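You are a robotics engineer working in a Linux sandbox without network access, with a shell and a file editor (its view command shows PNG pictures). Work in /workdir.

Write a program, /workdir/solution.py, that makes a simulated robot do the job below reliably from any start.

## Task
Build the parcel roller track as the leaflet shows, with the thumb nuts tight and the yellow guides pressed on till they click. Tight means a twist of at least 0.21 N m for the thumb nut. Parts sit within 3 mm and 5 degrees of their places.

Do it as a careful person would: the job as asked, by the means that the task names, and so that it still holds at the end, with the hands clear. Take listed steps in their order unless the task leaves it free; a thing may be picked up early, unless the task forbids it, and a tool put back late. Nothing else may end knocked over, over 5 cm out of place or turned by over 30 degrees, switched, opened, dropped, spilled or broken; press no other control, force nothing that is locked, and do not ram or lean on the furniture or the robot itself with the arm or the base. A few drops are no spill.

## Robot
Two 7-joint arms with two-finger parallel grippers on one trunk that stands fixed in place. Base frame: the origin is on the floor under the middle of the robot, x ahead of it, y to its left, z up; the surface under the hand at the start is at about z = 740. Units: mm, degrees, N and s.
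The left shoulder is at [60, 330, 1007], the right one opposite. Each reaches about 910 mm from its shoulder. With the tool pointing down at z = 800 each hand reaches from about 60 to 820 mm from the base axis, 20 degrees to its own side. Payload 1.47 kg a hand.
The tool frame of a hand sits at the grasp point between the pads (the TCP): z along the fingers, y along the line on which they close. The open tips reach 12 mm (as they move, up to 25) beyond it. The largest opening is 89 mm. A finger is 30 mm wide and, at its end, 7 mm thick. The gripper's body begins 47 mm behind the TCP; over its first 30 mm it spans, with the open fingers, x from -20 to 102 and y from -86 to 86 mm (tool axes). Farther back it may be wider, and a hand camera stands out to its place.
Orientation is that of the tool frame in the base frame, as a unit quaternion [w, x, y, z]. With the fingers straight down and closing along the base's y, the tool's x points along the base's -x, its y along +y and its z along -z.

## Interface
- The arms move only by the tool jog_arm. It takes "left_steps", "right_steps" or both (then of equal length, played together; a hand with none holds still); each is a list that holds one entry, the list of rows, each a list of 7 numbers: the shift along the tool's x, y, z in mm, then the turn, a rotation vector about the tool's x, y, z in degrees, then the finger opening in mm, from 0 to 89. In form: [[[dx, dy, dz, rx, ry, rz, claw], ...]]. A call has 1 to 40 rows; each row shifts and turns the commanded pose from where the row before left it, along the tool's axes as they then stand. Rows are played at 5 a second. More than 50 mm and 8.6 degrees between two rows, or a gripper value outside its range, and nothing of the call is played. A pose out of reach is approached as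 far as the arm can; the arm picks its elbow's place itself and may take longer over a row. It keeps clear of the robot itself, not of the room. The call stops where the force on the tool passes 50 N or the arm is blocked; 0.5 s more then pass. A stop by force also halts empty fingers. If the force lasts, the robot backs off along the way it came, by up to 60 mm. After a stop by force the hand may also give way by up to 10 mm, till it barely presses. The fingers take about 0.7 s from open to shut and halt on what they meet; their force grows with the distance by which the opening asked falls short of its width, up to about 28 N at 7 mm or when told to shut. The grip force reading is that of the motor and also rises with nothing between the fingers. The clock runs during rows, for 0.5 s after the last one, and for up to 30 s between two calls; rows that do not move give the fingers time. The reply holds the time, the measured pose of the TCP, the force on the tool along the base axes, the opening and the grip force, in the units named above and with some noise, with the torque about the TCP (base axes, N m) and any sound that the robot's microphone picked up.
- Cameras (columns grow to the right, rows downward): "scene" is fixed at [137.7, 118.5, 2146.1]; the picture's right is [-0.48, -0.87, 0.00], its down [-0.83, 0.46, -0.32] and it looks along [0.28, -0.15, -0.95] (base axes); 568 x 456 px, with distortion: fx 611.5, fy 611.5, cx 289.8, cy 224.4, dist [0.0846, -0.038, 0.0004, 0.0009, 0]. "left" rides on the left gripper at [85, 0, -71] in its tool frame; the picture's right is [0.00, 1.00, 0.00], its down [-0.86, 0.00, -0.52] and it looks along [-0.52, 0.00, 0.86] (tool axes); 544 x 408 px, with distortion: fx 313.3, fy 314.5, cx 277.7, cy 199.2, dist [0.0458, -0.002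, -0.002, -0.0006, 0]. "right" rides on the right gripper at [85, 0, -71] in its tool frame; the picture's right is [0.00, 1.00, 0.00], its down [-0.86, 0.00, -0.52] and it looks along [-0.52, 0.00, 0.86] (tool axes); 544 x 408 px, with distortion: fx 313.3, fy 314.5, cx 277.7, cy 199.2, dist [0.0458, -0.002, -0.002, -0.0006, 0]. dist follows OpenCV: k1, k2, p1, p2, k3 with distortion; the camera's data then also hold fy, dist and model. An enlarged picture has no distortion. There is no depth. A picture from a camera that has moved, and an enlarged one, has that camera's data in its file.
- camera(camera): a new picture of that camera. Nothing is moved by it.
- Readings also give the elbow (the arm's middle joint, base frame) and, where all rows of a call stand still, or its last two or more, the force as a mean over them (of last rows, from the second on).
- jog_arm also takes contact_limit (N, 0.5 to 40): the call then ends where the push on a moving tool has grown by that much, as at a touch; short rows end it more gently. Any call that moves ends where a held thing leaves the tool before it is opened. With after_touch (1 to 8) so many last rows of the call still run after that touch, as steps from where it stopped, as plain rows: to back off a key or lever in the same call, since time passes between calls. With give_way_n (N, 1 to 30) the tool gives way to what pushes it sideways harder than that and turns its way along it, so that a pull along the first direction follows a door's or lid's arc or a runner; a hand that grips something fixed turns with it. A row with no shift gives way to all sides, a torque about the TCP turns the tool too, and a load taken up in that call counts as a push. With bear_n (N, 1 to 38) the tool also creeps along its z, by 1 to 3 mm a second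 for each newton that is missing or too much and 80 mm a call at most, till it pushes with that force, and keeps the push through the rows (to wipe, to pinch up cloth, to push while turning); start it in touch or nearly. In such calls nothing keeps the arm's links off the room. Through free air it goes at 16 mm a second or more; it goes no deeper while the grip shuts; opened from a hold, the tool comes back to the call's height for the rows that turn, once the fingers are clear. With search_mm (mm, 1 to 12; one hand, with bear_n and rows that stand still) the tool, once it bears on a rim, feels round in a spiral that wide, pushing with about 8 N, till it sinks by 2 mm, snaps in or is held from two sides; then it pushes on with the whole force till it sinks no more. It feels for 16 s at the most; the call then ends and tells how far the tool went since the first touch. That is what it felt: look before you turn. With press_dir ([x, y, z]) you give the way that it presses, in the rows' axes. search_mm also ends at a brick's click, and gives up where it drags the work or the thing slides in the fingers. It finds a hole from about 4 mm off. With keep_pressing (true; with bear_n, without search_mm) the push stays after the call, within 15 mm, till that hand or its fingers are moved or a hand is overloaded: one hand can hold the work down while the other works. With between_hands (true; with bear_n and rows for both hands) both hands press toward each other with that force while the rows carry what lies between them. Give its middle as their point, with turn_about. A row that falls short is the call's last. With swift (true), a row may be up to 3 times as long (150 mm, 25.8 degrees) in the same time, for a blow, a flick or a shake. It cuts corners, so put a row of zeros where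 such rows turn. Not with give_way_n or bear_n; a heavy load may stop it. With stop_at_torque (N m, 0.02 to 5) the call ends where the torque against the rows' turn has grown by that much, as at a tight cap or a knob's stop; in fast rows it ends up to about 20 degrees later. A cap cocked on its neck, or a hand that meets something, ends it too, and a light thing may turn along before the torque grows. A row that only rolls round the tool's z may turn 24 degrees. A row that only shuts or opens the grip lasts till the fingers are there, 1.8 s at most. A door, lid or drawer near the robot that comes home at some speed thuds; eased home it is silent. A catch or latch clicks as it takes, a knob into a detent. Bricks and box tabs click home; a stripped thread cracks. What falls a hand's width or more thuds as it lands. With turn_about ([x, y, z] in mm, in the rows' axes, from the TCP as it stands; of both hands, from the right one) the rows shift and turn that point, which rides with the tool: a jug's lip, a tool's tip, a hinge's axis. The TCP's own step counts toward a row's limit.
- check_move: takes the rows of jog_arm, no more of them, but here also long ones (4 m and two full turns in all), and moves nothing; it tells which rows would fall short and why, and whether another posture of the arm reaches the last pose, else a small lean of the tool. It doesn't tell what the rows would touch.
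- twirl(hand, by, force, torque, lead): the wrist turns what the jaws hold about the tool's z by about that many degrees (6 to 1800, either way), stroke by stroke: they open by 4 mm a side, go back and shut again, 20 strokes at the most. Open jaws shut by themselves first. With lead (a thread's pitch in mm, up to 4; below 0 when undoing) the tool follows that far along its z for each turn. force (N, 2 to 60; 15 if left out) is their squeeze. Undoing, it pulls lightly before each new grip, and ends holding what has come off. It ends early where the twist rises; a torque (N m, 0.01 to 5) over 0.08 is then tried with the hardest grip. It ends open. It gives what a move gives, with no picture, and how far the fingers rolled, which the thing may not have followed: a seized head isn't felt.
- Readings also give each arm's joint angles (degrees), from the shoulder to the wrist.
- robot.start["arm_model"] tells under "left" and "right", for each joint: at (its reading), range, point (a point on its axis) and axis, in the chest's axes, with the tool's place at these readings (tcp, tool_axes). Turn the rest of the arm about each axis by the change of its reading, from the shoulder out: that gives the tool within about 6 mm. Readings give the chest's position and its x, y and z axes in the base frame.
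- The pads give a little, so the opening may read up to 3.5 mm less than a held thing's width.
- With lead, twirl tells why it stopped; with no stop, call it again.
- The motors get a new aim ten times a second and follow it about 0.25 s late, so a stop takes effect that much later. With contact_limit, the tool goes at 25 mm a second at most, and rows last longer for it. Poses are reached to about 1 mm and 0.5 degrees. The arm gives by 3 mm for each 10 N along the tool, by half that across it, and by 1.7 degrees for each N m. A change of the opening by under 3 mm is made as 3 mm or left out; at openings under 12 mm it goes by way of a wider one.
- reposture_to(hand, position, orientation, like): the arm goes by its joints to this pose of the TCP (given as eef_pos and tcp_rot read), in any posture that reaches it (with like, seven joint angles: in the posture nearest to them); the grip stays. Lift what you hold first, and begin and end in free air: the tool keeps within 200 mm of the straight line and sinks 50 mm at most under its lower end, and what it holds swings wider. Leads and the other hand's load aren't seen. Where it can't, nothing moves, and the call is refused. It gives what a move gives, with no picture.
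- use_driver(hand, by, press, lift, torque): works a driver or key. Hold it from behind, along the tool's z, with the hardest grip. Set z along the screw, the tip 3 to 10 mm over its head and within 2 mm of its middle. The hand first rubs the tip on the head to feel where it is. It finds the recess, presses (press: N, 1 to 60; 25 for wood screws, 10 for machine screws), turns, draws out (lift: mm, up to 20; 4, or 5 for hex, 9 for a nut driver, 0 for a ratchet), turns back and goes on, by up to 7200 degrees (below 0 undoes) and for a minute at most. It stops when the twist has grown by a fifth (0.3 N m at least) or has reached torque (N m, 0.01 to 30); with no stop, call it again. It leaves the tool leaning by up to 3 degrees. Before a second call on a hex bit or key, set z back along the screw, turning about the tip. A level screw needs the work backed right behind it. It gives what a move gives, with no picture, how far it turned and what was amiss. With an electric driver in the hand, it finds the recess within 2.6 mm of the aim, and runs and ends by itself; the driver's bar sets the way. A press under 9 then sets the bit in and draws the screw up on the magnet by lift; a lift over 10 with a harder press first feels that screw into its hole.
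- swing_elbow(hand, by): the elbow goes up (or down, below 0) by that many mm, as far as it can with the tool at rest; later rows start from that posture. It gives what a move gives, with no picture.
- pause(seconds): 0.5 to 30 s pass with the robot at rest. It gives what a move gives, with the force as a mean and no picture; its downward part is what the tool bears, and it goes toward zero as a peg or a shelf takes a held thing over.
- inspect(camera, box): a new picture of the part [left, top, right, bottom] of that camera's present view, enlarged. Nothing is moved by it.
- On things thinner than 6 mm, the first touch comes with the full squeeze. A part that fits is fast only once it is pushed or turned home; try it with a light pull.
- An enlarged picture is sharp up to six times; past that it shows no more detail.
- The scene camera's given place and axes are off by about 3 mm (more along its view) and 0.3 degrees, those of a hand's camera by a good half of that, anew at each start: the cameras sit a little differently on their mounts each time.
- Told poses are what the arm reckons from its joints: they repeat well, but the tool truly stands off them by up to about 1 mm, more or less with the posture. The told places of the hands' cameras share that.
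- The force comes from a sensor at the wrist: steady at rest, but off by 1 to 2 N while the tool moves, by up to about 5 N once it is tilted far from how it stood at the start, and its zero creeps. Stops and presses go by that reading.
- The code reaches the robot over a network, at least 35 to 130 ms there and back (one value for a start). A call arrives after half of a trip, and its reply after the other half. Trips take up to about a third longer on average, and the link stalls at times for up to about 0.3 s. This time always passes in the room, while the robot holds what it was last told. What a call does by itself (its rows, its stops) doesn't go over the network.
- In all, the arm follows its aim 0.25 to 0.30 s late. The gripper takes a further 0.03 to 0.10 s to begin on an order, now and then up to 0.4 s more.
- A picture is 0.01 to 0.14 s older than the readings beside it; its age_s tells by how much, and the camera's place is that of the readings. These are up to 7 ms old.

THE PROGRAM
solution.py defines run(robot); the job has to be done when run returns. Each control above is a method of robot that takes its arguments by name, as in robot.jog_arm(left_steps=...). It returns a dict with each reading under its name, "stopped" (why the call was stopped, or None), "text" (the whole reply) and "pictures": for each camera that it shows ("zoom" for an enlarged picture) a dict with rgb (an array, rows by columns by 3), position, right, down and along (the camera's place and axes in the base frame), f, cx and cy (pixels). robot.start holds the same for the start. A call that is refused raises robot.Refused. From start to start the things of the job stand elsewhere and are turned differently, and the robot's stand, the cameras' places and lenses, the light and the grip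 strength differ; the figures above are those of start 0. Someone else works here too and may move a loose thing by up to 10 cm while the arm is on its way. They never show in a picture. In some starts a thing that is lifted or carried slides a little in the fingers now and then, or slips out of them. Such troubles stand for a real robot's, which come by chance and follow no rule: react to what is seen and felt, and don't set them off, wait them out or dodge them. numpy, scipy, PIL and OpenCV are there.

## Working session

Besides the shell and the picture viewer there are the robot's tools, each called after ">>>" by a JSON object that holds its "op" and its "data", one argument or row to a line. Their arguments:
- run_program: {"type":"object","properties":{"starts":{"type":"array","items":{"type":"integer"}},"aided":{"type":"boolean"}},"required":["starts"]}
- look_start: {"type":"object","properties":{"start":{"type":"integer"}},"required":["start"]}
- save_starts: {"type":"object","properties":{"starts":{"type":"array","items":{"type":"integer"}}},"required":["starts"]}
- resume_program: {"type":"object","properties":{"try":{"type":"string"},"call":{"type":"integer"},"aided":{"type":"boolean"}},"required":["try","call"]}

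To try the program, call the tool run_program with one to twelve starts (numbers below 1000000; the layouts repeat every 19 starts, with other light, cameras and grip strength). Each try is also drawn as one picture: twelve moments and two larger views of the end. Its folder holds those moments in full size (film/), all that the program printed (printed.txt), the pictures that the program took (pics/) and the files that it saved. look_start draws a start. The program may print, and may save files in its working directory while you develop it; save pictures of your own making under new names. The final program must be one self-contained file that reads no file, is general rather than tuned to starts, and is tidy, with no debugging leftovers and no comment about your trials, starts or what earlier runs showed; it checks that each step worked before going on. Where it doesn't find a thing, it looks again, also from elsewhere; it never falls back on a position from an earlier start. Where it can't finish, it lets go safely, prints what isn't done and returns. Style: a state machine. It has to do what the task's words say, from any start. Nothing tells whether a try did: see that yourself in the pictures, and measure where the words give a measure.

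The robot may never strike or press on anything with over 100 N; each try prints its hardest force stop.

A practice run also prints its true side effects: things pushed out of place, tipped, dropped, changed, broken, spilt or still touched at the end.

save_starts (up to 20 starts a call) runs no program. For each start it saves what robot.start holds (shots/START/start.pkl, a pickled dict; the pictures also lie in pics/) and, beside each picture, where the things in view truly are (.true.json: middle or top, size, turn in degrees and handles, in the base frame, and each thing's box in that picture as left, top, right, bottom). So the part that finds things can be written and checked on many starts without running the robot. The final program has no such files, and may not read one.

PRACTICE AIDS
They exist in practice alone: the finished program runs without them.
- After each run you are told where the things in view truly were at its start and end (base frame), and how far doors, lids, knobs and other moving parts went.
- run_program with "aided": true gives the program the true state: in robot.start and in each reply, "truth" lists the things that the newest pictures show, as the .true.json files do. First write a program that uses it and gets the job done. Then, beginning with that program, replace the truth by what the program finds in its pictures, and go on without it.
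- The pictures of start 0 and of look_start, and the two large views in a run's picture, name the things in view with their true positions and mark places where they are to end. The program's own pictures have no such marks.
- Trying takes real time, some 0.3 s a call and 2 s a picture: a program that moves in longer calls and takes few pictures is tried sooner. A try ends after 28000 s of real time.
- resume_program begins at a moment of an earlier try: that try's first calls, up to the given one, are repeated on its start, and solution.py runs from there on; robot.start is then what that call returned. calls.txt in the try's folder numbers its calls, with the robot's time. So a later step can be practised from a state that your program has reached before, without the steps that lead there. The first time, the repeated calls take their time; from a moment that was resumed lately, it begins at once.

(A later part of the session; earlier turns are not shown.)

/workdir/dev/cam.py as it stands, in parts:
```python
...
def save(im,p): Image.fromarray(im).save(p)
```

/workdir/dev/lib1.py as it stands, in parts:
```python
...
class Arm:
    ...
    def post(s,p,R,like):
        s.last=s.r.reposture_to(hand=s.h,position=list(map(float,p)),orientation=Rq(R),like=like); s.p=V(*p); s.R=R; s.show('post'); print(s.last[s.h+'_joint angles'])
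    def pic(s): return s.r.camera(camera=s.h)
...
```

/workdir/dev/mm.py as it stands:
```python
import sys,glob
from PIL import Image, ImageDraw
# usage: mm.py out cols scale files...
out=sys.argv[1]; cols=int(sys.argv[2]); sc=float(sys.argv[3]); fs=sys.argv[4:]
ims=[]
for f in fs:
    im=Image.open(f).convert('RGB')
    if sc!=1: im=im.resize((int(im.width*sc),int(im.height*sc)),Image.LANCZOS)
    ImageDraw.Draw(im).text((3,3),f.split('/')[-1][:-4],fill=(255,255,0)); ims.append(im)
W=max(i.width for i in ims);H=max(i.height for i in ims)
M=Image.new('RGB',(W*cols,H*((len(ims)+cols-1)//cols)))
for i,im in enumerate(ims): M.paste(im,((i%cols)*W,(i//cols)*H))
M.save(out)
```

View /workdir/view/a.png

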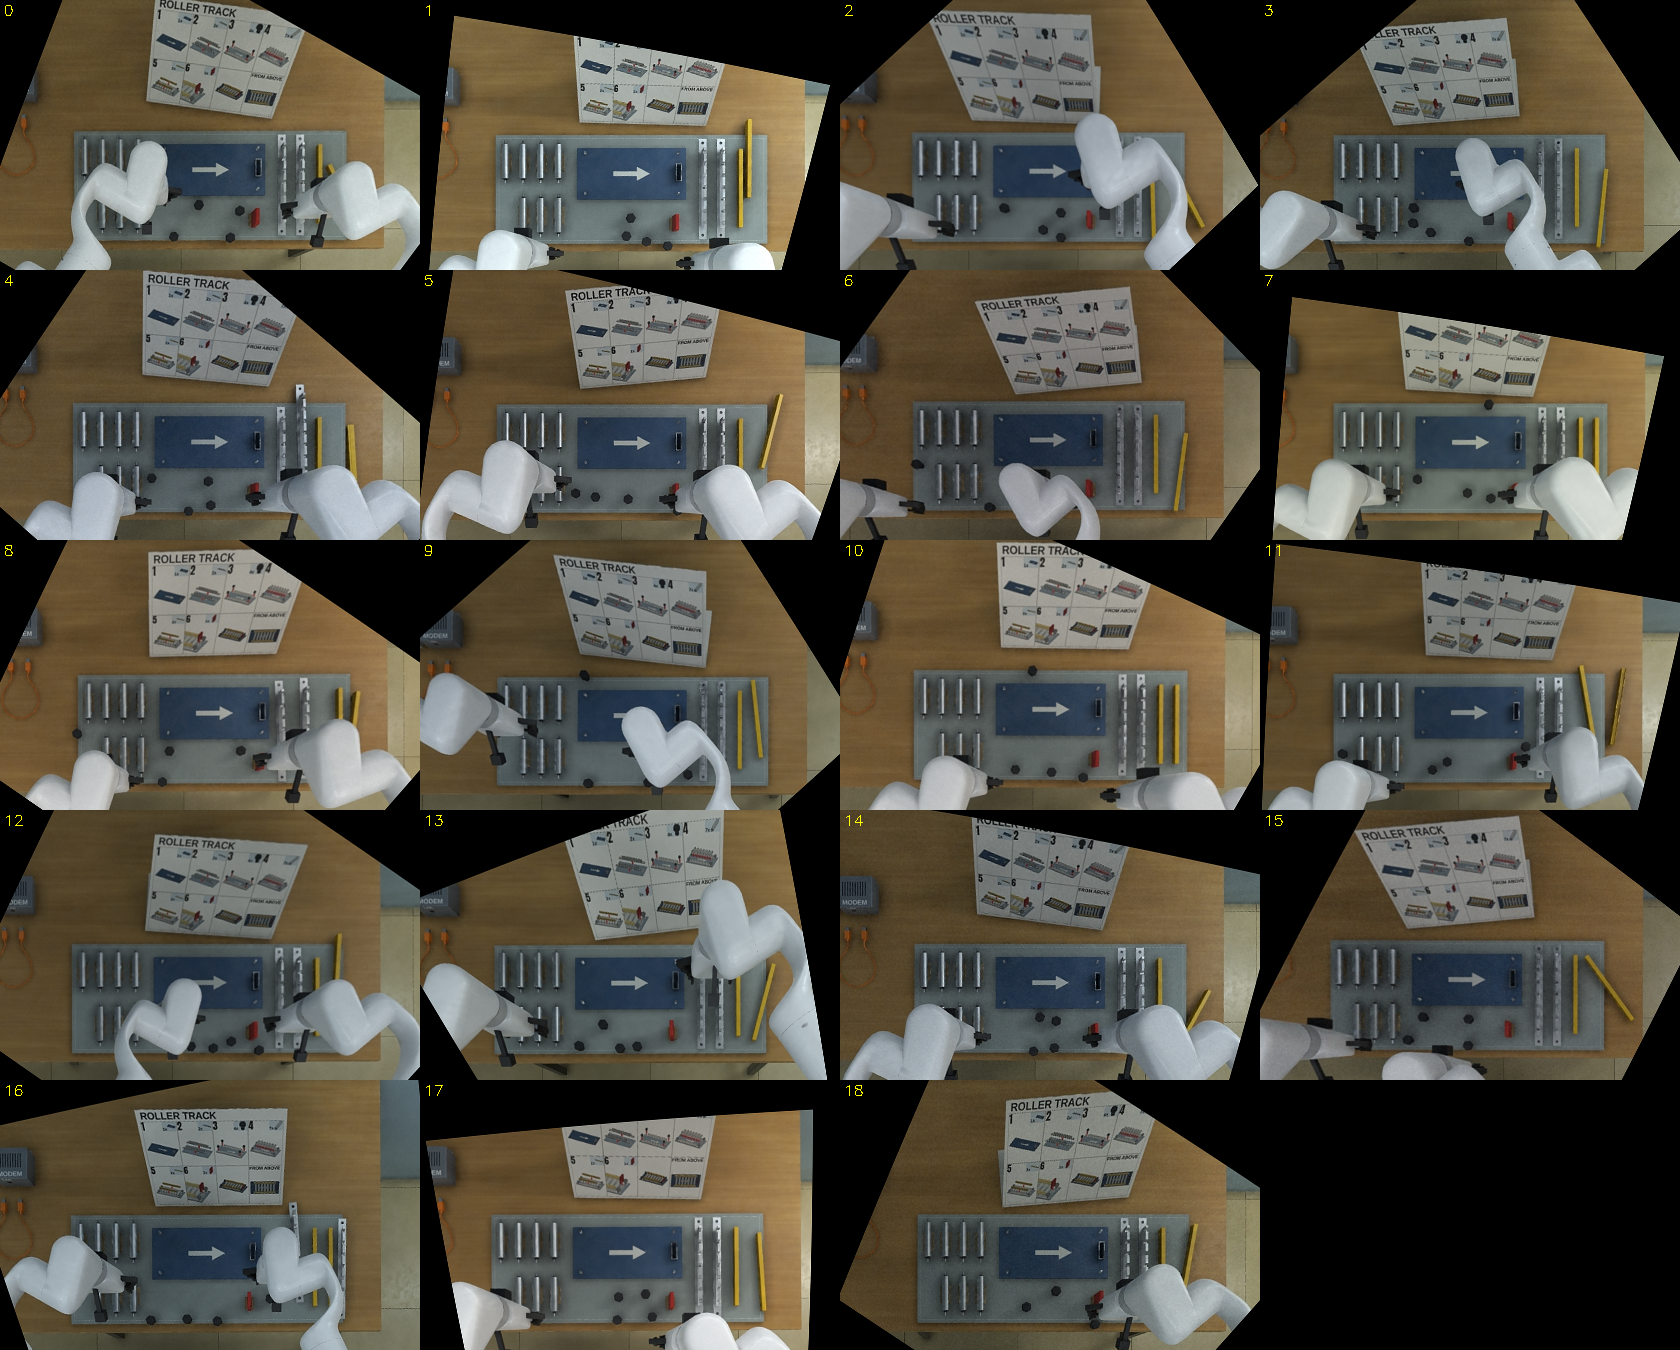

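```bash
cd /workdir; cut -c1-170 runs/011_start7/printed.txt | tail -42 | awk 'NR<4||NR>28'; cat runs/011_start7/calls.txt | tail -8 | cut -c1-200; python dev/mm.py view/a.png 4 0.8 runs/006_start0/pics/0{22,23,24,27,29,32,36,39,43,48,49,50}_zoom.png
```

```text
k14 r [ 568.2 -272.2  802.8] e [-0.8  -0.2  -5.07] [ 0.06 -0.1  -0.25] F [-3.5, 0.2, 1.8] T [-0.01, -0.05, 0.02] w 30.8 27.8 t 121.2 []
k15 r [ 568.8 -271.4  802.7] e [-0.2   0.6  -4.97] [0.26 0.02 0.  ] F [1.0, 3.2, 0.6] T [0.02, -0.05, 0.02] w 30.8 28.3 t 125.1 []
[([569.0, -272.0, 783.0], 57.0, [764.0, 801.0])]
k36 r [ 569.  -271.9  801. ] e [ 0.    0.1  -2.29] [ 0.    0.   46.83] F [0.7, 0.9, 0.3] T [-0.14, 0.14, -0.26] w 30.8 27.7 t 218.6 ['stopped in row 4 (right hand): the t
[([569.0, -272.0, 778.0], -79.0, [760.0, 797.0])]
more r [ 569.  -271.9  801. ] e [0. 0. 0.] [0.   0.   1.28] F [-1.4, 0.4, 0.8] T [0.03, -0.33, 0.33] w 30.8 27.4 t 220.0 []
more r [ 569.  -271.9  801. ] e [0. 0. 0.] [0.07 0.09 1.26] F [0.3, 0.5, 0.3] T [-0.07, -0.34, 0.37] w 30.8 27.6 t 221.2 []
more r [ 568.9 -271.9  801. ] e [-0.1  0.   0. ] [0.08 0.09 1.25] F [1.2, -0.8, 0.3] T [-0.05, 0.31, 0.35] w 30.8 27.6 t 222.5 []
more r [ 568.9 -271.7  800.9] e [-0.1  0.2 -0.1] [0.08 0.08 1.49] F [0.0, 0.8, 0.4] T [-0.02, -0.29, 0.43] w 30.8 27.8 t 223.7 []
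more r [ 568.9 -272.1  801. ] e [-0.1 -0.2  0. ] [0.08 0.24 1.25] F [1.7, 0.4, 0.5] T [-0.13, -0.14, 0.34] w 30.8 28.2 t 224.9 []
more r [ 568.9 -271.6  800.9] e [-0.1  0.3 -0.1] [0.25 0.24 1.49] F [0.4, 1.2, 0.4] T [-0.04, -0.37, 0.34] w 30.8 28.3 t 226.2 []
more r [ 568.7 -271.4  801. ] e [-0.3  0.5  0. ] [0.25 0.07 1.49] F [-0.3, 0.4, 0.1] T [-0.02, -0.31, 0.33] w 30.8 27.5 t 227.4 []
more r [ 568.6 -271.6  801. ] e [-0.4  0.3  0. ] [0.25 0.07 1.  ] F [-0.7, 1.7, 2.0] T [0.1, 0.17, 0.25] w 30.4 28.1 t 228.7 []
more r [ 568.6 -272.3  800.8] e [-0.4 -0.4 -0.2] [0.09 0.07 0.92] F [2.5, 0.2, 0.3] T [-0.07, 0.27, 0.13] w 30.4 27.9 t 229.9 []
more r [ 568.7 -271.8  800.8] e [-0.3  0.1 -0.2] [0.11 0.23 1.24] F [-2.0, 0.3, 2.3] T [0.1, 0.06, 0.24] w 30.0 28.3 t 231.2 []
more r [ 568.7 -271.8  800.8] e [-0.3  0.1 -0.2] [0.27 0.21 1.46] F [0.6, 0.3, 0.2] T [-0.03, -0.01, 0.29] w 30.0 28.1 t 232.4 []
more r [ 568.9 -271.4  800.8] e [-0.1  0.5 -0.2] [0.19 0.13 1.6 ] F [-0.5, 1.0, 0.3] T [-0.15, -0.09, 0.53] w 30.0 27.7 t 233.7 []
128 226.2 s jog_arm
129 227.4 s jog_arm
130 228.7 s jog_arm
131 229.9 s jog_arm
132 231.2 s jog_arm
133 232.4 s jog_arm
134 233.7 s jog_arm
135 233.8 s camera
```

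View /workdir/view/a.png

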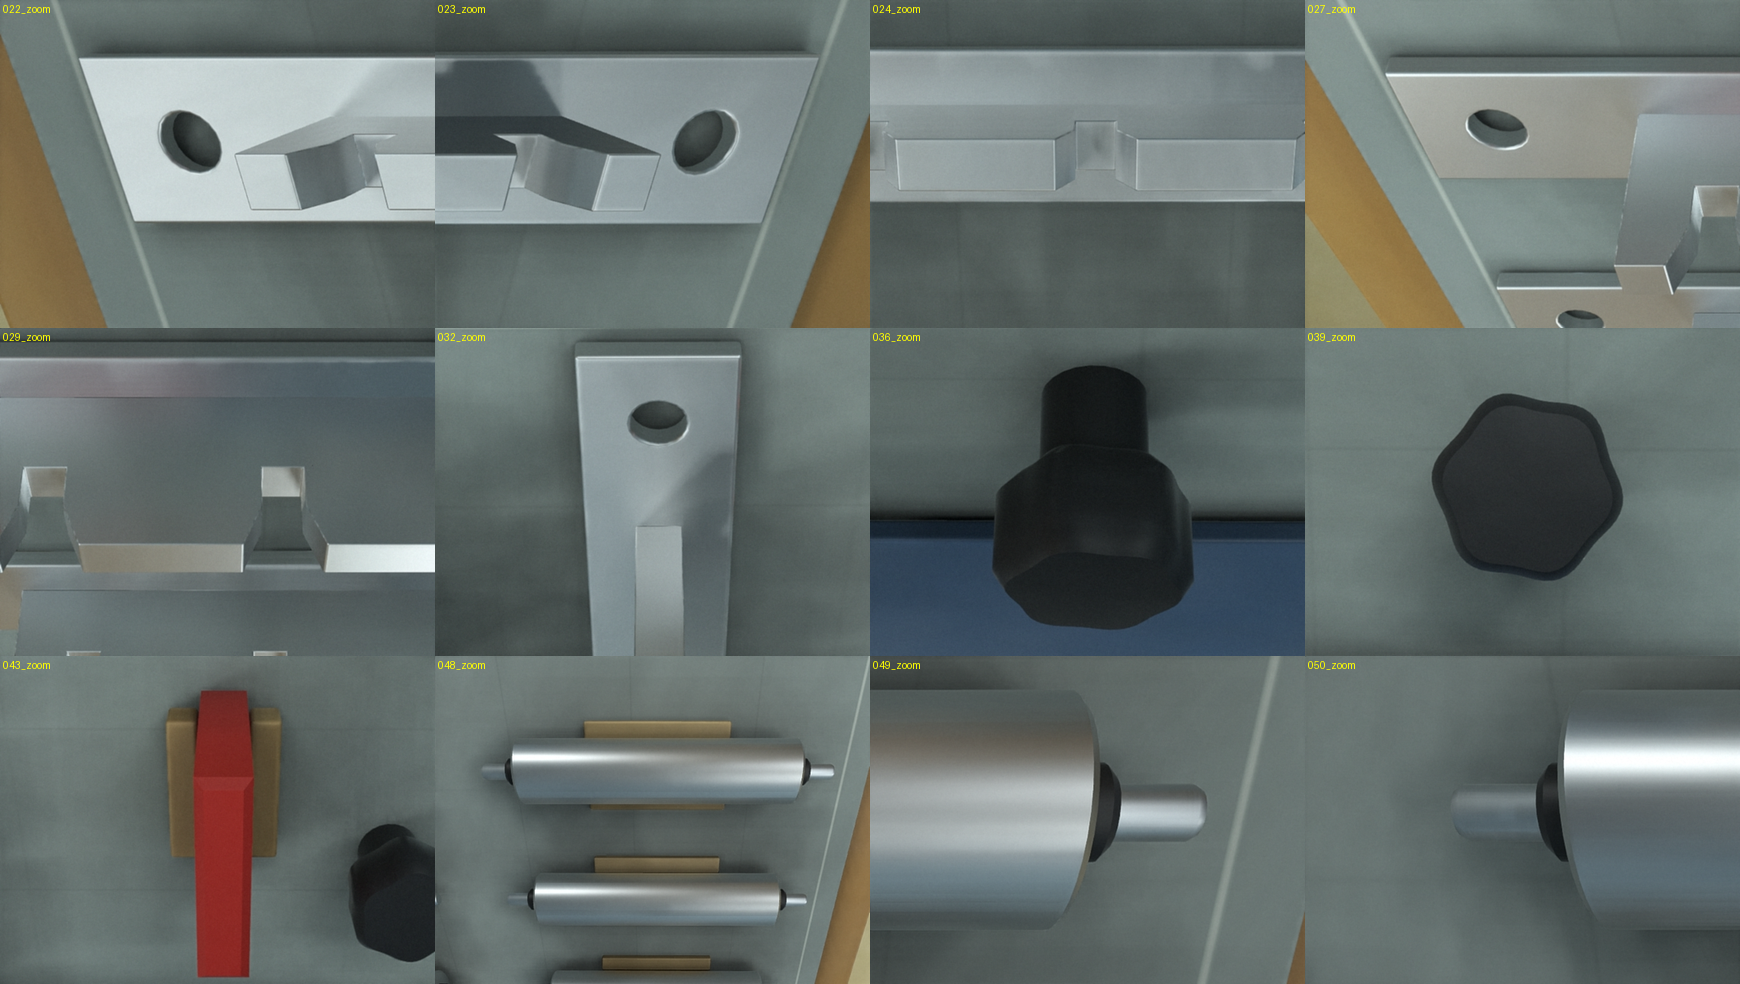

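```bash
mkdir -p /workdir/dev/src; cd /workdir/dev/src
cat > 00_head.py <<'E'
"""Builds the parcel roller track: rails, thumb nuts, rollers, side guides and end stop.

Things are found by fitting the edges of their models to the pictures, roughly in the scene
camera and then finely in a hand camera. The job is a state machine (class Job). Lengths are in
mm, angles in degrees and forces in N; a pose is a 4 x 4 matrix, in the base frame unless stated.
"""
import itertools
import math
from dataclasses import dataclass, field, replace
from enum import Enum, auto
from functools import cached_property

import cv2
import numpy as np
from scipy.spatial import ConvexHull
from scipy.spatial.transform import Rotation

TABLE_Z, MAT_Z, BED_Z = 740.0, 749.0, 756.0


# --------------------------------------------------------------------------------------------
# Poses
# --------------------------------------------------------------------------------------------

def make_pose(position, axes):
    pose = np.eye(4)
    pose[:3, :3], pose[:3, 3] = axes, position
    return pose


def shift(x=0.0, y=0.0, z=0.0):
    return make_pose((x, y, z), np.eye(3))


def turn(x=0.0, y=0.0, z=0.0):
    """The pose that turns by the rotation vector (x, y, z)."""
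    return make_pose((0, 0, 0), cv2.Rodrigues(np.radians([x, y, z]))[0])


def twist(six):
    return shift(*six[:3]) @ turn(*six[3:])


def untwist(pose):
    return np.r_[pose[:3, 3], Rotation.from_matrix(pose[:3, :3]).as_rotvec(degrees=True)]


def invert(pose):
    return make_pose(-pose[:3, :3].T @ pose[:3, 3], pose[:3, :3].T)


def place(pose, points):
    return np.asarray(points, float) @ pose[:3, :3].T + pose[:3, 3]


def heading_of(vector):
    return math.degrees(math.atan2(vector[1], vector[0]))


def wrap(angle, period=360.0):
    return (angle + period / 2) % period - period / 2


def levelled(pose):
    """The pose with its z set upright."""
    return shift(*pose[:3, 3]) @ turn(z=heading_of(pose[:3, 0]))


def tilt_of(pose):
    return math.degrees(math.acos(min(1.0, abs(pose[2, 2]))))


def apart(a, b):
    return float(np.linalg.norm(a[:3, 3] - b[:3, 3]))


def ramp(value, zero, one):
    return np.clip((value - zero) / (one - zero), 0.0, 1.0)
E
cat > 10_shapes.py <<'E'
# --------------------------------------------------------------------------------------------
# Models of the things
# --------------------------------------------------------------------------------------------

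METAL, BLACK, YELLOW, RED, BLUE, WHITE, SHADE = range(7)


def block(xs, ys, zs):
    return np.array(list(itertools.product(xs, ys, zs)), float)


def lathe(profile, at=(0.0, 0.0), sides=24, lobes=0.0):
    """Corners of a round body along z from (radius, z) pairs; lobes is the height of six ribs."""
    angle = np.arange(sides) * 2 * np.pi / sides
    ribs = lobes * np.cos(6 * angle)
    return np.vstack([np.c_[at[0] + (r + ribs) * np.cos(angle), at[1] + (r + ribs) * np.sin(angle),
                            np.full(sides, z)] for r, z in profile])


def extrude(section, half_length):
    """Corners of a bar along x from its (y, z) section."""
    return np.array([(x, y, z) for x in (-half_length, half_length) for y, z in section], float)


class Solid:
    """A convex piece of a thing, in one paint."""

    def __init__(self, paint, corners):
        self.paint, self.corners = paint, np.asarray(corners, float)
        self.hull = ConvexHull(self.corners)
        planes = np.unique(self.hull.equations.round(4), axis=0)
        self.normals, self.offsets = planes[:, :3], planes[:, 3]

    def depth(self, points):
        """How far outside the points lie; below 0 is inside."""
        return (points @ self.normals.T + self.offsets).max(axis=-1)

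    def hides(self, eye, points):
        at_eye = self.normals @ eye + self.offsets + 0.04
        fall = at_eye - (points @ self.normals.T + self.offsets + 0.04)
        crossing = at_eye / np.where(np.abs(fall) < 1e-9, 1e-9, fall)
        enters = np.where(fall > -1e-9, crossing, 0.0).max(axis=1).clip(min=0.0)
        leaves = np.where(fall <= -1e-9, crossing, 1.0).min(axis=1).clip(max=1.0)
        return enters < leaves

    def edge_samples(self):
        """Rows of: point, step along the edge, the normals of its two faces, paint."""
        rows, normals, facets = [], self.hull.equations[:, :3], self.hull.simplices
        for a, neighbours in enumerate(self.hull.neighbors):
            for b in neighbours[neighbours > a]:
                if normals[a] @ normals[b] < 0.9999:
                    start, end = self.corners[np.intersect1d(facets[a], facets[b])]
                    count = math.ceil(np.linalg.norm(end - start) ** 0.6 / 1.2)
                    step = (end - start) / count
                    rows += [np.r_[start + (k + 0.5) * step, step, normals[a], normals[b],
                                   self.paint] for k in range(count)]
        return np.array(rows)


class Shape:
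    """A thing as a union of convex solids."""

    def __init__(self, solids):
        self.solids = solids
        corners = np.vstack([solid.corners for solid in solids])
        self.low, self.high = corners.min(axis=0), corners.max(axis=0)
        self.size = self.high - self.low
        self.box = block(*zip(self.low, self.high))

    @cached_property
    def edges(self):
        """Samples of the edges that are not buried in another solid."""
        kept = []
        for solid in self.solids:
            rows = solid.edge_samples()
            for other in self.solids:
                if other is not solid:
                    rows = rows[other.depth(rows[:, :3]) > 0.03]
            kept.append(rows)
        return np.vstack(kept)

    def moved(self, pose):
        return Shape([Solid(solid.paint, place(pose, solid.corners)) for solid in self.solids])

    def laid(self, rotation):
        """The shape turned, with its origin in the middle of its box."""
        turned = self.moved(rotation)
        return turned.moved(shift(*-(turned.low + turned.high) / 2))


STUD_X, STUD_Y, STUD_HEIGHT, SOCKET_X = 152.0, 66.0, 17.0, 152.0
NOTCH_XS = 38.0 * np.arange(-3, 4)


def bed_shape():
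    """The bed; its origin is the middle of its top and x runs along the arrow."""
    solids = [Solid(BLUE, block((-180, 180), (-85, 85), (-7, 0))),
              Solid(WHITE, block((-60, 20), (-8, 8), (0.1, 0.2))),
              Solid(WHITE, [(x, y, z) for x, y in ((18, -22.5), (18, 22.5), (60, 0))
                            for z in (0.1, 0.2)]),
              Solid(BLUE, block((SOCKET_X - 9.4, SOCKET_X + 9.4), (-28.4, 28.4), (-1, 19.7))),
              Solid(METAL, block((SOCKET_X - 9.5, SOCKET_X + 9.5), (-28.5, 28.5), (19.8, 19.9)))]
    for at in itertools.product((-STUD_X, STUD_X), (-STUD_Y, STUD_Y)):
        solids.append(Solid(METAL, lathe([(4, -1), (4, STUD_HEIGHT - 1.2), (2.8, STUD_HEIGHT)],
                                         at, sides=12)))
    return Shape(solids)


def rail_shape():
    solids = [Solid(METAL, block((-166, 166), (-13, 13), (0, 4))),
              Solid(METAL, block((-128, 128), (-4, 4), (2, 19)))]
    walls = np.r_[-128.0, NOTCH_XS, 128.0]
    for left, right in zip(walls, walls[1:]):
        start, end = float(left > -128), float(right < 128)
        solids.append(Solid(METAL, np.vstack([
            block((left + 3.3 * start, right - 3.3 * end), (-4, 4), (2, 26)),
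            block((left + 6.3 * start, right - 6.3 * end), (-4, 4), (34,))])))
    for x in (-STUD_X, STUD_X):
        solids.append(Solid(SHADE, lathe([(4.8, 4.1), (4.8, 4.2)], (x, 0), sides=12)))
    return Shape(solids)


def nut_shape():
    return Shape([Solid(BLACK, lathe([(8.75, 0), (8.75, 18)])),
                  Solid(BLACK, lathe([(12.9, 15), (14.4, 16.5), (14.4, 35), (12.6, 37)],
                                     sides=36, lobes=1.0))])


def roller_shape():
    return Shape([Solid(METAL, lathe([(12.5, -56.5), (12.5, 56.5)])),
                  Solid(BLACK, lathe([(4.5, -61), (5.5, -60), (5.5, 60), (4.5, 61)], sides=12)),
                  Solid(METAL, lathe([(2.2, -71), (3, -70), (3, 70), (2.2, 71)], sides=12))
                  ]).moved(turn(y=90))


def guide_shape():
    solids = [Solid(YELLOW, extrude([(y, z) for y in (-7, 7) for z in (5, 21)], 128))]
    for side in (-1, 1):
        section = [(7, 6), (7, 0), (5.6, 0), (4.2, 2.5), (4.2, 6)]
        solids.append(Solid(YELLOW, extrude([(side * y, z) for y, z in section], 128)))
    return Shape(solids)


def stop_shape():
    return Shape([Solid(RED, np.vstack([block((-25, 25), (-6, 6), (-29, 29)),
                                        block((-23.5, 23.5), (-4.5, 4.5), (-31, 31))]))])


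def finger_tips():
    """The tips of the fully open fingers, in the tool frame."""
    return Shape([Solid(BLACK, block((-15, 15), (side * 46.3, side * 52.4), (-25, 12.5)))
                  for side in (-1, 1)])
E
cat > 20_vision.py <<'E'
# --------------------------------------------------------------------------------------------
# Vision: fitting models to pictures
# --------------------------------------------------------------------------------------------

def sample(image, uv):
    flat = uv.reshape(len(uv), -1, 2).astype(np.float32)
    values = cv2.remap(image, flat, None, cv2.INTER_LINEAR, borderMode=cv2.BORDER_REPLICATE)
    return values.reshape(uv.shape[:-1] + image.shape[2:])


def edge_field(rgb):
    """Per pixel the doubled direction of the colour gradient; its length nears 1 at an edge."""
    level = cv2.blur(rgb.mean(axis=2), (5, 5))[..., None] + 15.0
    gx, gy = (cv2.Sobel(rgb, cv2.CV_32F, *order) / (8 * level) for order in ((1, 0), (0, 1)))
    xx, yy, xy = (gx * gx).sum(axis=2), (gy * gy).sum(axis=2), (gx * gy).sum(axis=2)
    total = xx + yy + 6 * np.median(xx + yy) + 0.03 ** 2
    return np.dstack([(xx - yy) / total, 2 * xy / total]).astype(np.float32)


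def paint_field(rgb):
    """Per pixel how well it matches each paint, from 0 to 1."""
    red, green, blue = np.moveaxis(np.log(rgb + 3.0), 2, 0)
    warm, cool = red - green + 0.1, blue - green
    tinge = np.maximum(np.abs(warm), np.abs(cool))
    light = rgb.max(axis=2)
    mat = light[(tinge < 0.1) & (light > 55)]
    light = light / (np.percentile(mat, 40) if mat.size > 500 else 100.0)
    grey = ramp(tinge, 0.36, 0.22)
    paints = {METAL: grey * ramp(light, 0.25, 0.45),
              BLACK: ramp(light, 0.72, 0.52) * ramp(tinge, 0.6, 0.35) * ramp(cool - warm, 0.5, 0.3),
              YELLOW: ramp(cool, -0.8, -1.1) * ramp(warm, 0.75, 0.55),
              RED: ramp(warm, 0.55, 0.85) * ramp(cool, -0.75, -0.45),
              BLUE: ramp(cool - warm, 0.2, 0.4),
              WHITE: grey * ramp(light, 0.8, 1.1),
              SHADE: ramp(light, 1.3, 0.8)}
    return np.dstack([paints[paint] for paint in sorted(paints)]).astype(np.float32)


@dataclass
class Outline:
    """The edges of a shape that one view shows."""
    view: "View"
    points: np.ndarray      # in the shape's frame
    normals: np.ndarray     # in the picture, pointing away from the shape
    weights: np.ndarray
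    paints: np.ndarray
    rim: np.ndarray         # on the silhouette, as opposed to a crease

    def pixels(self, pose):
        return self.view.pixel(place(pose, self.points))

    def slopes(self, pose):
        """How the pixels move with each of the pose's six freedoms."""
        here = self.pixels(pose)
        return np.stack([(self.pixels(pose @ twist(step)) - here) / 0.05
                         for step in 0.05 * np.eye(6)], axis=-1)

    def paint_match(self, uv):
        """Whether the paint lies inside the edge and, at a rim, not outside. uv is (n, k, 2)."""
        height, width, count = self.view.paints.shape
        found = []
        for side in (-2.0, 2.0):
            u, v = np.moveaxis(np.rint(uv + side * self.normals[:, None]).astype(int), -1, 0)
            index = (v.clip(0, height - 1) * width + u.clip(0, width - 1)) * count
            found.append(self.view.paints.ravel()[index + self.paints[:, None]])
        plain = self.rim & (self.paints != METAL) & (self.paints != SHADE)
        return (0.1 + 0.9 * found[0]) * (1.0 - 0.6 * plain[:, None] * found[1])

    def response(self, uv):
        """How well the picture shows each edge at the pixels uv, from 0 to 1."""
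        edges = sample(self.view.edges, uv)
        nx, ny = self.normals[:, :1], self.normals[:, 1:]
        along_normal = edges[..., 0] * (nx * nx - ny * ny) + edges[..., 1] * 2 * nx * ny
        return along_normal.clip(min=0.0) * self.paint_match(uv)

    def nearest_edges(self, pose, radius):
        """The best edge within radius pixels of each sample: its pixel and its quality."""
        offsets = np.arange(-radius - 1, radius + 1.01, 0.5)
        line = self.pixels(pose)[:, None] + offsets[:, None] * self.normals[:, None]
        sideways = self.normals[:, None, ::-1] * (1, -1)
        colour = sum(sample(self.view.rgb, line + s * sideways) for s in (-1, 0, 1)) / 3
        slope = np.linalg.norm(colour[:, 2:] - colour[:, :-2], axis=2)
        before, peak, after = slope[:, :-2], slope[:, 1:-1], slope[:, 2:]
        line, offsets = line[:, 2:-2], offsets[2:-2]
        quality = peak / (peak + 0.06 * colour[:, 2:-2].mean(axis=2) + 1.5) * self.response(line)
        quality *= (peak >= before) & (peak > after)
        best = np.arange(len(line)), (quality * np.exp(-(offsets / radius) ** 2)).argmax(axis=1)
        bend = np.minimum(before[best] - 2 * peak[best] + after[best], -1e-6)
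        finer = (0.25 * (before[best] - after[best]) / bend).clip(-0.25, 0.25)
        return line[best] + finer[:, None] * self.normals, quality[best]


class View:
    """A picture with its camera. blind marks the pixels that show the robot itself."""

    def __init__(self, picture):
        self.pose = make_pose(picture["position"],
                              np.c_[picture["right"], picture["down"], picture["along"]])
        self.focus = np.array([picture["f"], picture.get("fy", picture["f"])], float)
        self.centre = np.array([picture["cx"], picture["cy"]], float)
        self.dist = picture.get("dist")
        self.rgb = cv2.GaussianBlur(np.asarray(picture["rgb"], np.float32), (0, 0), 0.7)
        self.blind = np.zeros(self.rgb.shape[:2], np.uint8)

    @cached_property
    def edges(self):
        return edge_field(self.rgb)

    @cached_property
    def paints(self):
        return paint_field(self.rgb)

    def pixel(self, points):
        """Where points of the base frame show; those behind the camera land far outside."""
        local = (points - self.pose[:3, 3]) @ self.pose[:3, :3]
        flat = (local[..., :2] / local[..., 2:].clip(min=1.0)).clip(-2.0, 2.0)
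        if self.dist is not None:
            k1, k2, p1, p2, k3 = self.dist
            x, y = flat[..., 0], flat[..., 1]
            r2 = x * x + y * y
            gain = 1 + r2 * (k1 + r2 * (k2 + r2 * k3))
            flat = np.stack([x * gain + 2 * p1 * x * y + p2 * (r2 + 2 * x * x),
                             y * gain + p1 * (r2 + 2 * y * y) + 2 * p2 * x * y], axis=-1)
        return self.centre + self.focus * flat

    def shows(self, uv, margin=4):
        height, width = self.blind.shape
        u, v = np.moveaxis(np.rint(uv).astype(int), -1, 0)
        inside = (u >= margin) & (u < width - margin) & (v >= margin) & (v < height - margin)
        return inside & (self.blind[v.clip(0, height - 1), u.clip(0, width - 1)] == 0)

    def outline(self, shape, pose, others=()):
        """The visible edges of the shape; others holds the (shape, pose) pairs that may hide it."""
        rows, eye = shape.edges, place(invert(pose), self.pose[:3, 3])
        sight = eye - rows[:, :3]
        sight /= np.linalg.norm(sight, axis=1, keepdims=True)
        first, second = (sight * rows[:, 6:9]).sum(axis=1), (sight * rows[:, 9:12]).sum(axis=1)
        rim = first * second <= 0
        crease = (np.minimum(first, second) > 0.15) & ((rows[:, 6:9] * rows[:, 9:12]).sum(1) < 0.85)
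        keep = (rim | crease) & self.shows(self.pixel(place(pose, rows[:, :3])))
        rows, rim = rows[keep], rim[keep]
        for other, other_pose in [(shape, pose), *others]:
            to_other = invert(other_pose)
            eye, points = place(to_other, self.pose[:3, 3]), place(to_other @ pose, rows[:, :3])
            seen = ~np.any([solid.hides(eye, points) for solid in other.solids], axis=0)
            rows, rim = rows[seen], rim[seen]
        here = self.pixel(place(pose, rows[:, :3]))
        run = self.pixel(place(pose, rows[:, :3] + rows[:, 3:6])) - here
        outward = self.pixel(place(pose, rows[:, :3] + rows[:, 6:9] + rows[:, 9:12])) - here
        length = np.linalg.norm(run, axis=1) + 1e-9
        normals = run[:, ::-1] * (1, -1) / length[:, None]
        normals *= np.where((normals * outward).sum(axis=1) < 0, -1, 1)[:, None]
        return Outline(self, rows[:, :3], normals, np.minimum(length / 4, 1) * np.where(rim, 1, 0.6),
                       rows[:, 12].astype(int), rim)


@dataclass
class Fit:
    pose: np.ndarray
    match: float        # the share of the expected edges that the pictures show
    amount: float       # how many edge samples were expected

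    @property
    def evidence(self):
        return (self.match - 0.3) * self.amount


def outlines_of(views, shape, pose, others):
    near = [(other, at) for other, at in others
            if apart(at, pose) < 100 + (other.size.max() + shape.size.max()) / 2]
    return [o for o in (view.outline(shape, pose, near) for view in views) if len(o.points)]


def judge(views, shape, pose, others=()):
    """How well the views show the shape at this pose."""
    shown = amount = 0.0
    for outline in outlines_of(views, shape, pose, others):
        shown += outline.weights @ outline.response(outline.pixels(pose)[:, None])[:, 0]
        amount += outline.weights.sum()
    return Fit(pose, shown / max(amount, 1.0), amount)


def search(view, shape, pose, spans, others=()):
    """The best pose on grids that reach spans along each of the six freedoms, two at a time."""
    outlines = outlines_of([view], shape, pose, others)
    if not outlines:
        return pose
    outline, best = outlines[0], np.zeros(6)
    here, slopes = outline.pixels(pose), outline.slopes(pose)
    grids = {}
    for axis in np.flatnonzero(spans):
        pixels = spans[axis] * np.percentile(np.linalg.norm(slopes[..., axis], axis=1), 80)
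        grids[axis] = np.linspace(-spans[axis], spans[axis], 2 * int(min(pixels / 1.4, 14)) + 3)
    pairs = [pair for pair in ((1, 5), (0, 1), (2, 4), (0, 2), (0, 5)) if set(pair) <= set(grids)]
    for pair in (pairs or [tuple(grids)]) * 2:
        values = np.array(list(itertools.product(*(grids[axis] for axis in pair))))
        trials = np.tile(best, (len(values), 1))
        trials[:, pair] = values
        scores = outline.weights @ outline.response(here[:, None] + (slopes @ trials.T).swapaxes(1, 2))
        scores *= 1 - 0.03 * ((values / np.take(spans, pair)) ** 2).sum(axis=1)
        best = trials[scores.argmax()]
    return pose @ twist(best)


def refine(views, shape, pose, spread, others=(), prior=None):
    """Pulls the model's edges onto the pictures'. spread is the doubt in prior's six freedoms."""
    to_prior = invert(pose if prior is None else prior)
    stiffness = np.diag(1.0 / np.square(spread))
    for radius in (3.0, 2.0, 1.5):
        outlines = outlines_of(views, shape, pose, others)
        targets = [outline.nearest_edges(pose, radius) for outline in outlines]
        for _ in range(3):
            normal, pull = stiffness.copy(), -stiffness @ untwist(to_prior @ pose)
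            for outline, (target, quality) in zip(outlines, targets):
                miss = ((target - outline.pixels(pose)) * outline.normals).sum(axis=1)
                slopes = np.einsum("ni,nij->nj", outline.normals, outline.slopes(pose))
                weights = outline.weights * quality / (1 + (miss / (0.35 * radius)) ** 2)
                normal += slopes.T @ (slopes * weights[:, None])
                pull += slopes.T @ (weights * miss)
            pose = pose @ twist(np.linalg.solve(normal, pull))
    return judge(views, shape, pose, others)
E
cat > ../vt.py <<'E'
# helpers for looking at fits while developing
import sys,glob,json,pickle,os
src=''.join(open(f).read()+'\n\n' for f in sorted(glob.glob('/workdir/dev/src/*.py')))
open('/tmp/sol.py','w').write(src); sys.path.insert(0,'/tmp')
from sol import *
from PIL import Image
np.set_printoptions(suppress=True,precision=2,linewidth=200)
BEDS={0:(635,-120),7:(635,-120),16:(635,-120),1:(735,30),2:(685,-70),10:(685,-70),11:(685,-70),18:(685,-70),3:(635,30),4:(635,-70),14:(635,-70),5:(585,-20),6:(685,-120),17:(685,-120),8:(685,-170),15:(685,-170),9:(585,-120),12:(635,-20),13:(685,-20)}
def load(path):
    d=json.load(open(path[:-4]+'.json')); d['rgb']=np.array(Image.open(path).convert('RGB')); return d
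def draw(view,items,scale=2,crop=None,others=()):
    im=cv2.resize((255*(view.rgb/255)**0.7).astype(np.uint8),None,fx=scale,fy=scale,interpolation=cv2.INTER_CUBIC)
    im[cv2.resize(view.blind,im.shape[1::-1],interpolation=cv2.INTER_NEAREST)>0,2]=120
    allp=[]
    for shape,pose in items:
        o=view.outline(shape,pose,others)
        if not len(o.points): continue
        uv=o.pixels(pose); r=o.response(uv[:,None])[:,0]; allp.append(uv)
        for p,q in zip(uv,r):
            cv2.circle(im,tuple(int(v) for v in ((p+.5)*scale-.5)*16),12,(int(255*(1-q)),int(255*q),0),-1,cv2.LINE_AA,4)
    if crop and allp:
        a=np.vstack(allp); lo=np.maximum((a.min(0)-crop)*scale,0).astype(int); hi=((a.max(0)+crop)*scale).astype(int); im=im[lo[1]:hi[1],lo[0]:hi[0]]
    return im
def sheet(ims,cols,out='/workdir/view/a.png',cell=None):
    if cell: ims=[cv2.resize(i,None,fx=min(cell[0]/i.shape[1],cell[1]/i.shape[0]),fy=min(cell[0]/i.shape[1],cell[1]/i.shape[0]),interpolation=cv2.INTER_AREA) for i in ims]
    W=max(i.shape[1] for i in ims);H=max(i.shape[0] for i in ims); M=np.zeros((H*((len(ims)+cols-1)//cols),W*cols,3),np.uint8)
    for k,i in enumerate(ims): M[k//cols*H:k//cols*H+i.shape[0],k%cols*W:k%cols*W+i.shape[1]]=i
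    Image.fromarray(M).save(out)
def show(p): return np.r_[p[:3,3],Rotation.from_matrix(p[:3,:3]).as_euler('xyz',degrees=True)]
E
cd /workdir; cat > /tmp/t1.py <<'E'
import sys; sys.path.insert(0,'/workdir/dev')
from vt import *
import time
BED=bed_shape(); RAIL=rail_shape().laid(turn()); NUT=nut_shape().laid(turn()); ROL=roller_shape().laid(turn()); GUI=guide_shape().laid(turn()); STOP=stop_shape().laid(turn())
P='runs/006_start0/pics/'
ims=[]
def fit(f,shape,p,spans=(8,8,0,0,0,3),sp=(5,5,2,.3,.3,3)):
    v=View(load(P+f+'.png')); t=time.time()
    q=search(v,shape,p,spans); F=refine([v],shape,q,sp,prior=p)
    print(f,show(F.pose),round(F.match,2),round(F.amount),round(time.time()-t,2)); return v,F
v,F=fit('003_right',BED,shift(635,-120,756)@turn(z=-90)); ims.append(draw(v,[(BED,F.pose)]))
v,F=fit('021_right',RAIL,shift(585,-355,766)); _,G=fit('021_right',RAIL,shift(585,-415,766)); _,H=fit('021_right',GUI,shift(585,-475,759.5)); ims.append(draw(v,[(RAIL,F.pose),(RAIL,G.pose),(GUI,H.pose)]))
v,F=fit('047_left',ROL,shift(673,120,761.5)); _,G=fit('047_left',ROL,shift(673,178,761.5)); ims.append(draw(v,[(ROL,F.pose),(ROL,G.pose)]))
v,F=fit('042_right',STOP,shift(470,-260,780)); _,G=fit('042_right',NUT,shift(494,-211,767.5)@turn(z=-84)); ims.append(draw(v,[(STOP,F.pose),(NUT,G.pose)]))
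sheet(ims,2,cell=(900,680))
E
python /tmp/t1.py
```

```text
003_right [ 635.33 -120.12  753.22   -0.1     0.03  -89.92] 0.75 278 0.13
021_right [ 586.4  -355.3   763.24   -0.05   -0.11    0.02] 0.67 266 0.11
021_right [ 586.47 -415.26  763.4    -0.03   -0.1    -0.02] 0.74 254 0.08
021_right [ 588.39 -474.47  758.25   -0.05   -0.03   -0.12] 0.5 77 0.05
047_left [673.53 119.35 761.52   0.     0.02  -0.22] 0.52 53 0.07
047_left [673.96 177.12 761.     0.    -0.01  -0.33] 0.57 49 0.05
042_right [ 469.62 -260.77  777.3    -0.02    0.     -0.12] 0.78 62 0.05
042_right [ 492.04 -211.95  767.14    0.02   -0.01  -83.03] 0.44 70 0.06
```

View /workdir/view/a.png

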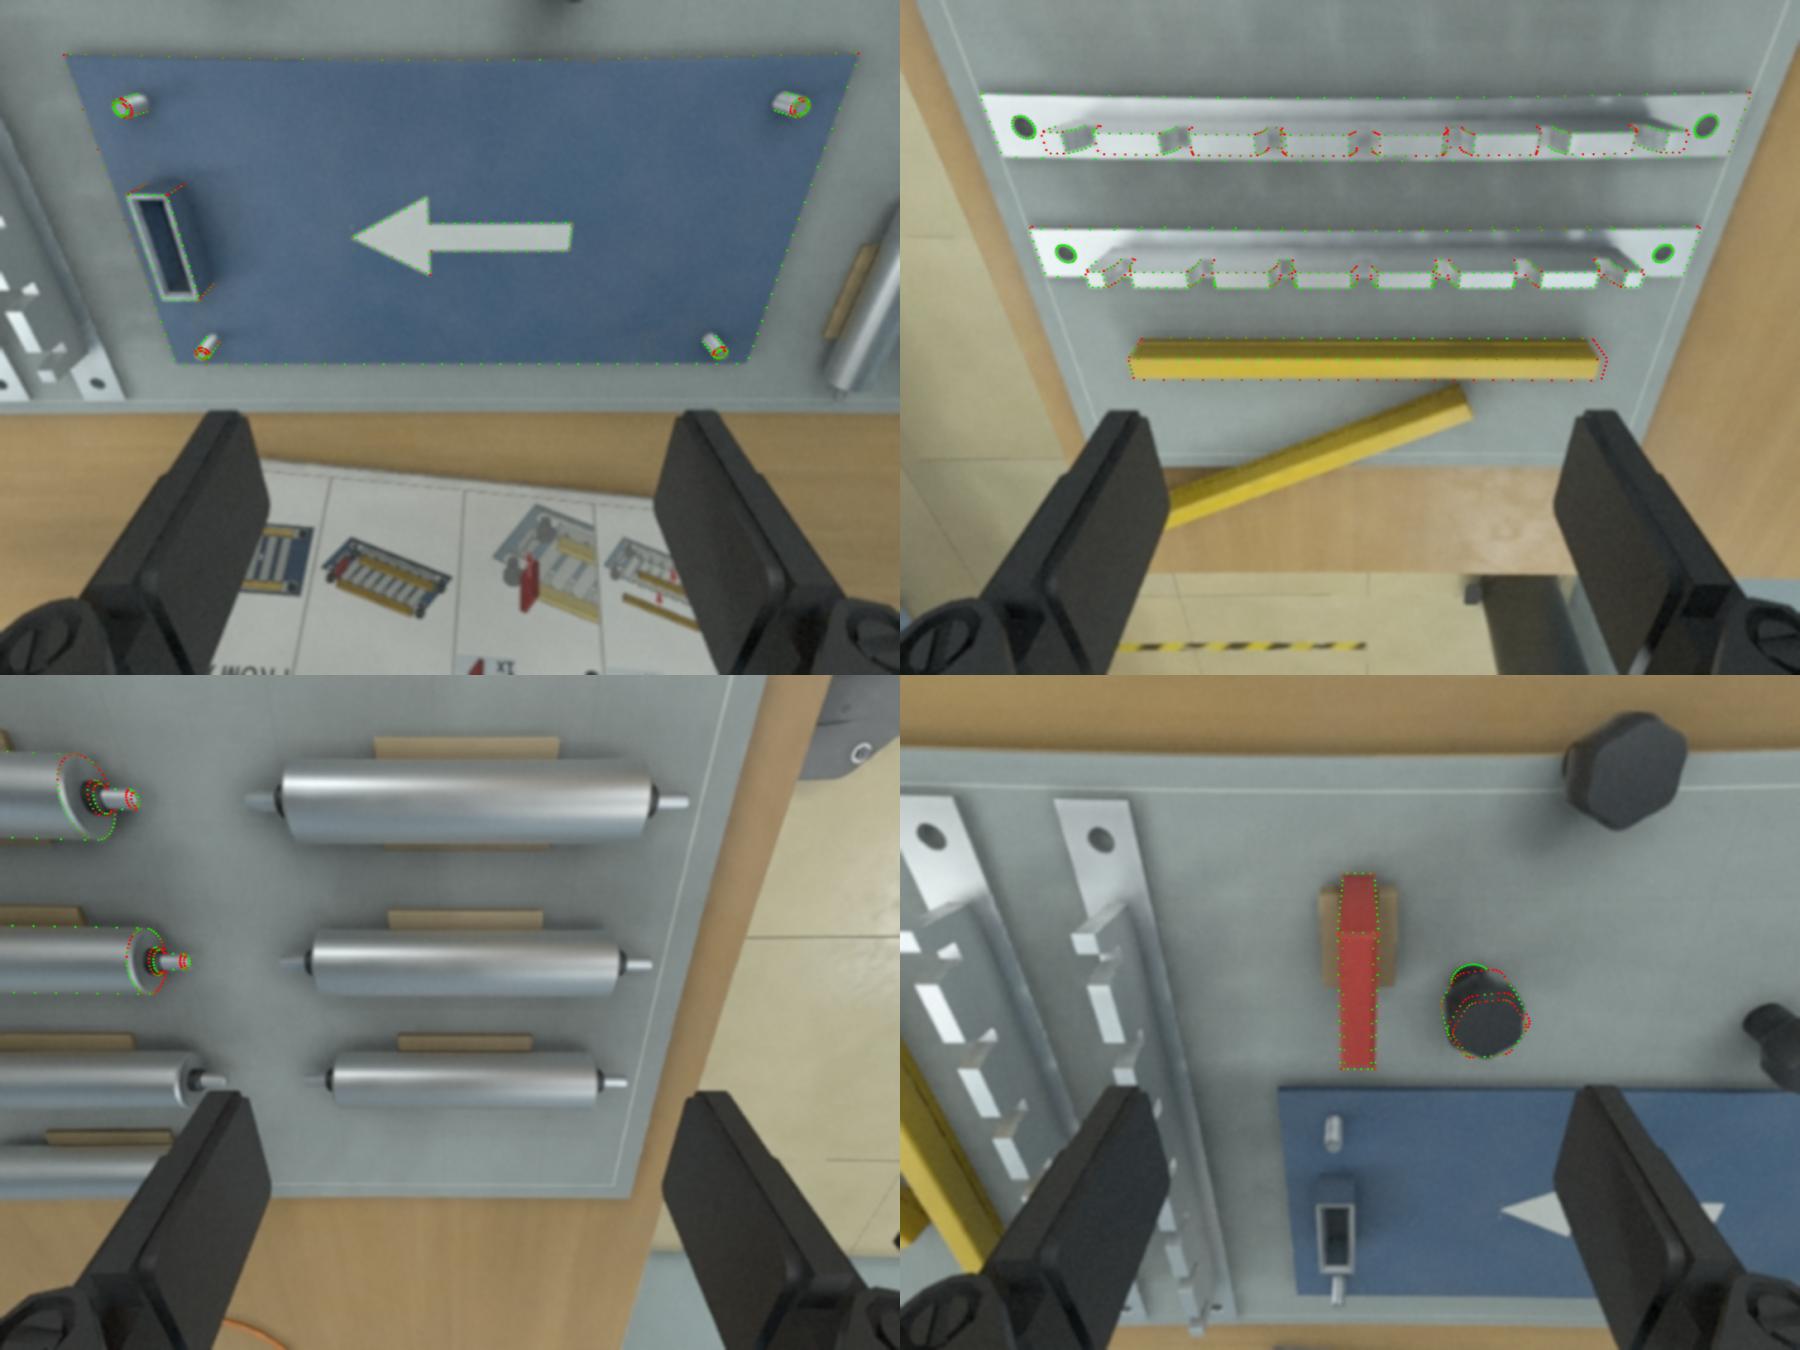

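```bash
cd /workdir; cat > /tmp/t2.py <<'E'
import sys; sys.path.insert(0,'/workdir/dev')
from vt import *
def tips(yo=52.4,yi=46.3,zt=12.5,yp=44.4,zp=10.3,xp=14.0):
    S=[]
    for s in (-1,1):
        S+=[Solid(BLACK,block((-15,15),(s*yi,s*yo),(-40,zt))),Solid(BLACK,block((-xp,xp),(s*yp,s*(yi+1)),(-40,zp)))]
    sh=Shape(S); e=sh.edges; sh.__dict__['edges']=e[(e[:,2]>-5)|((e[:,0]<0)&(e[:,2]>-22))]
    return sh
def toolpose(d,h):
    q=d[h+'_tcp_rot']; return make_pose(d[h+'_eef_pos'],Rotation.from_quat([*q[1:],q[0]]).as_matrix())
T=tips(); out=[]; ims=[]
for s in range(38):
    d=pickle.load(open(f'shots/{s}/start.pkl','rb'))
    for h in ('left','right'):
        v=View(d['pictures'][h]); tp=toolpose(d,h)
        q=search(v,T,tp,(0,4,4,0,0,0)); F=refine([v],T,q,(3,3,3,.1,.1,.1),prior=tp)
        out.append(np.r_[untwist(invert(tp)@F.pose),F.match,(invert(tp)@v.pose)[:3,3]-[85,0,-71],d[h+'_width']])
        if s in (0,7): print(s,h,out[-1]); ims.append(draw(v,[(T,F.pose)],4,20))
out=np.array(out); print(out.mean(0),out.std(0),np.sort(out[:,6])[:8],np.sort(np.linalg.norm(out[:,:3]-out[:,:3].mean(0),axis=1)),sep='\n'); print(np.corrcoef(out[:,[0,1,2,7,8,9]].T))
sheet(ims[:3],1)
E
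python /tmp/t2.py
```

```text
0 left [-0.35  1.44  0.13 -0.   -0.    0.    0.7  -0.9   0.07  0.3  88.8 ]
0 right [ 0.06  0.02  3.03 -0.   -0.    0.    0.65  0.   -0.4   0.9  88.8 ]
7 left [-1.75 -0.93  0.14  0.01 -0.   -0.    0.67  0.   -0.8   0.1  88.8 ]
7 right [-0.79 -0.39  2.23  0.01 -0.01 -0.01  0.68  0.5  -0.03  1.   88.8 ]
[-0.33 -0.39  0.34 -0.   -0.    0.    0.6   0.02 -0.11  0.56 88.79]
[0.99 1.3  1.79 0.02 0.   0.01 0.12 0.45 0.52 0.36 0.06]
[0.29 0.3  0.31 0.33 0.33 0.34 0.35 0.35]
[0.62 0.67 0.87 1.04 1.07 1.19 1.32 1.35 1.36 1.39 1.44 1.46 1.5  1.53 1.53 1.53 1.57 1.57 1.58 1.59 1.59 1.61 1.63 1.65 1.68 1.69 1.74 1.81 1.81 1.82 1.84 1.85 1.94 1.97 1.98 1.98 1.98 1.98 2.03
 2.13 2.13 2.15 2.15 2.25 2.26 2.33 2.35 2.38 2.39 2.5  2.5  2.53 2.57 2.62 2.65 2.68 2.69 2.7  2.74 2.79 2.88 2.89 3.03 3.05 3.09 3.33 3.37 3.5  3.58 3.64 3.67 4.02 4.14 4.46 4.57 5.07]
[[ 1.    0.1  -0.22  0.1  -0.08  0.13]
 [ 0.1   1.    0.06  0.17  0.38 -0.06]
 [-0.22  0.06  1.    0.37 -0.08  0.2 ]
 [ 0.1   0.17  0.37  1.   -0.07  0.06]
 [-0.08  0.38 -0.08 -0.07  1.    0.06]
 [ 0.13 -0.06  0.2   0.06  0.06  1.  ]]
```

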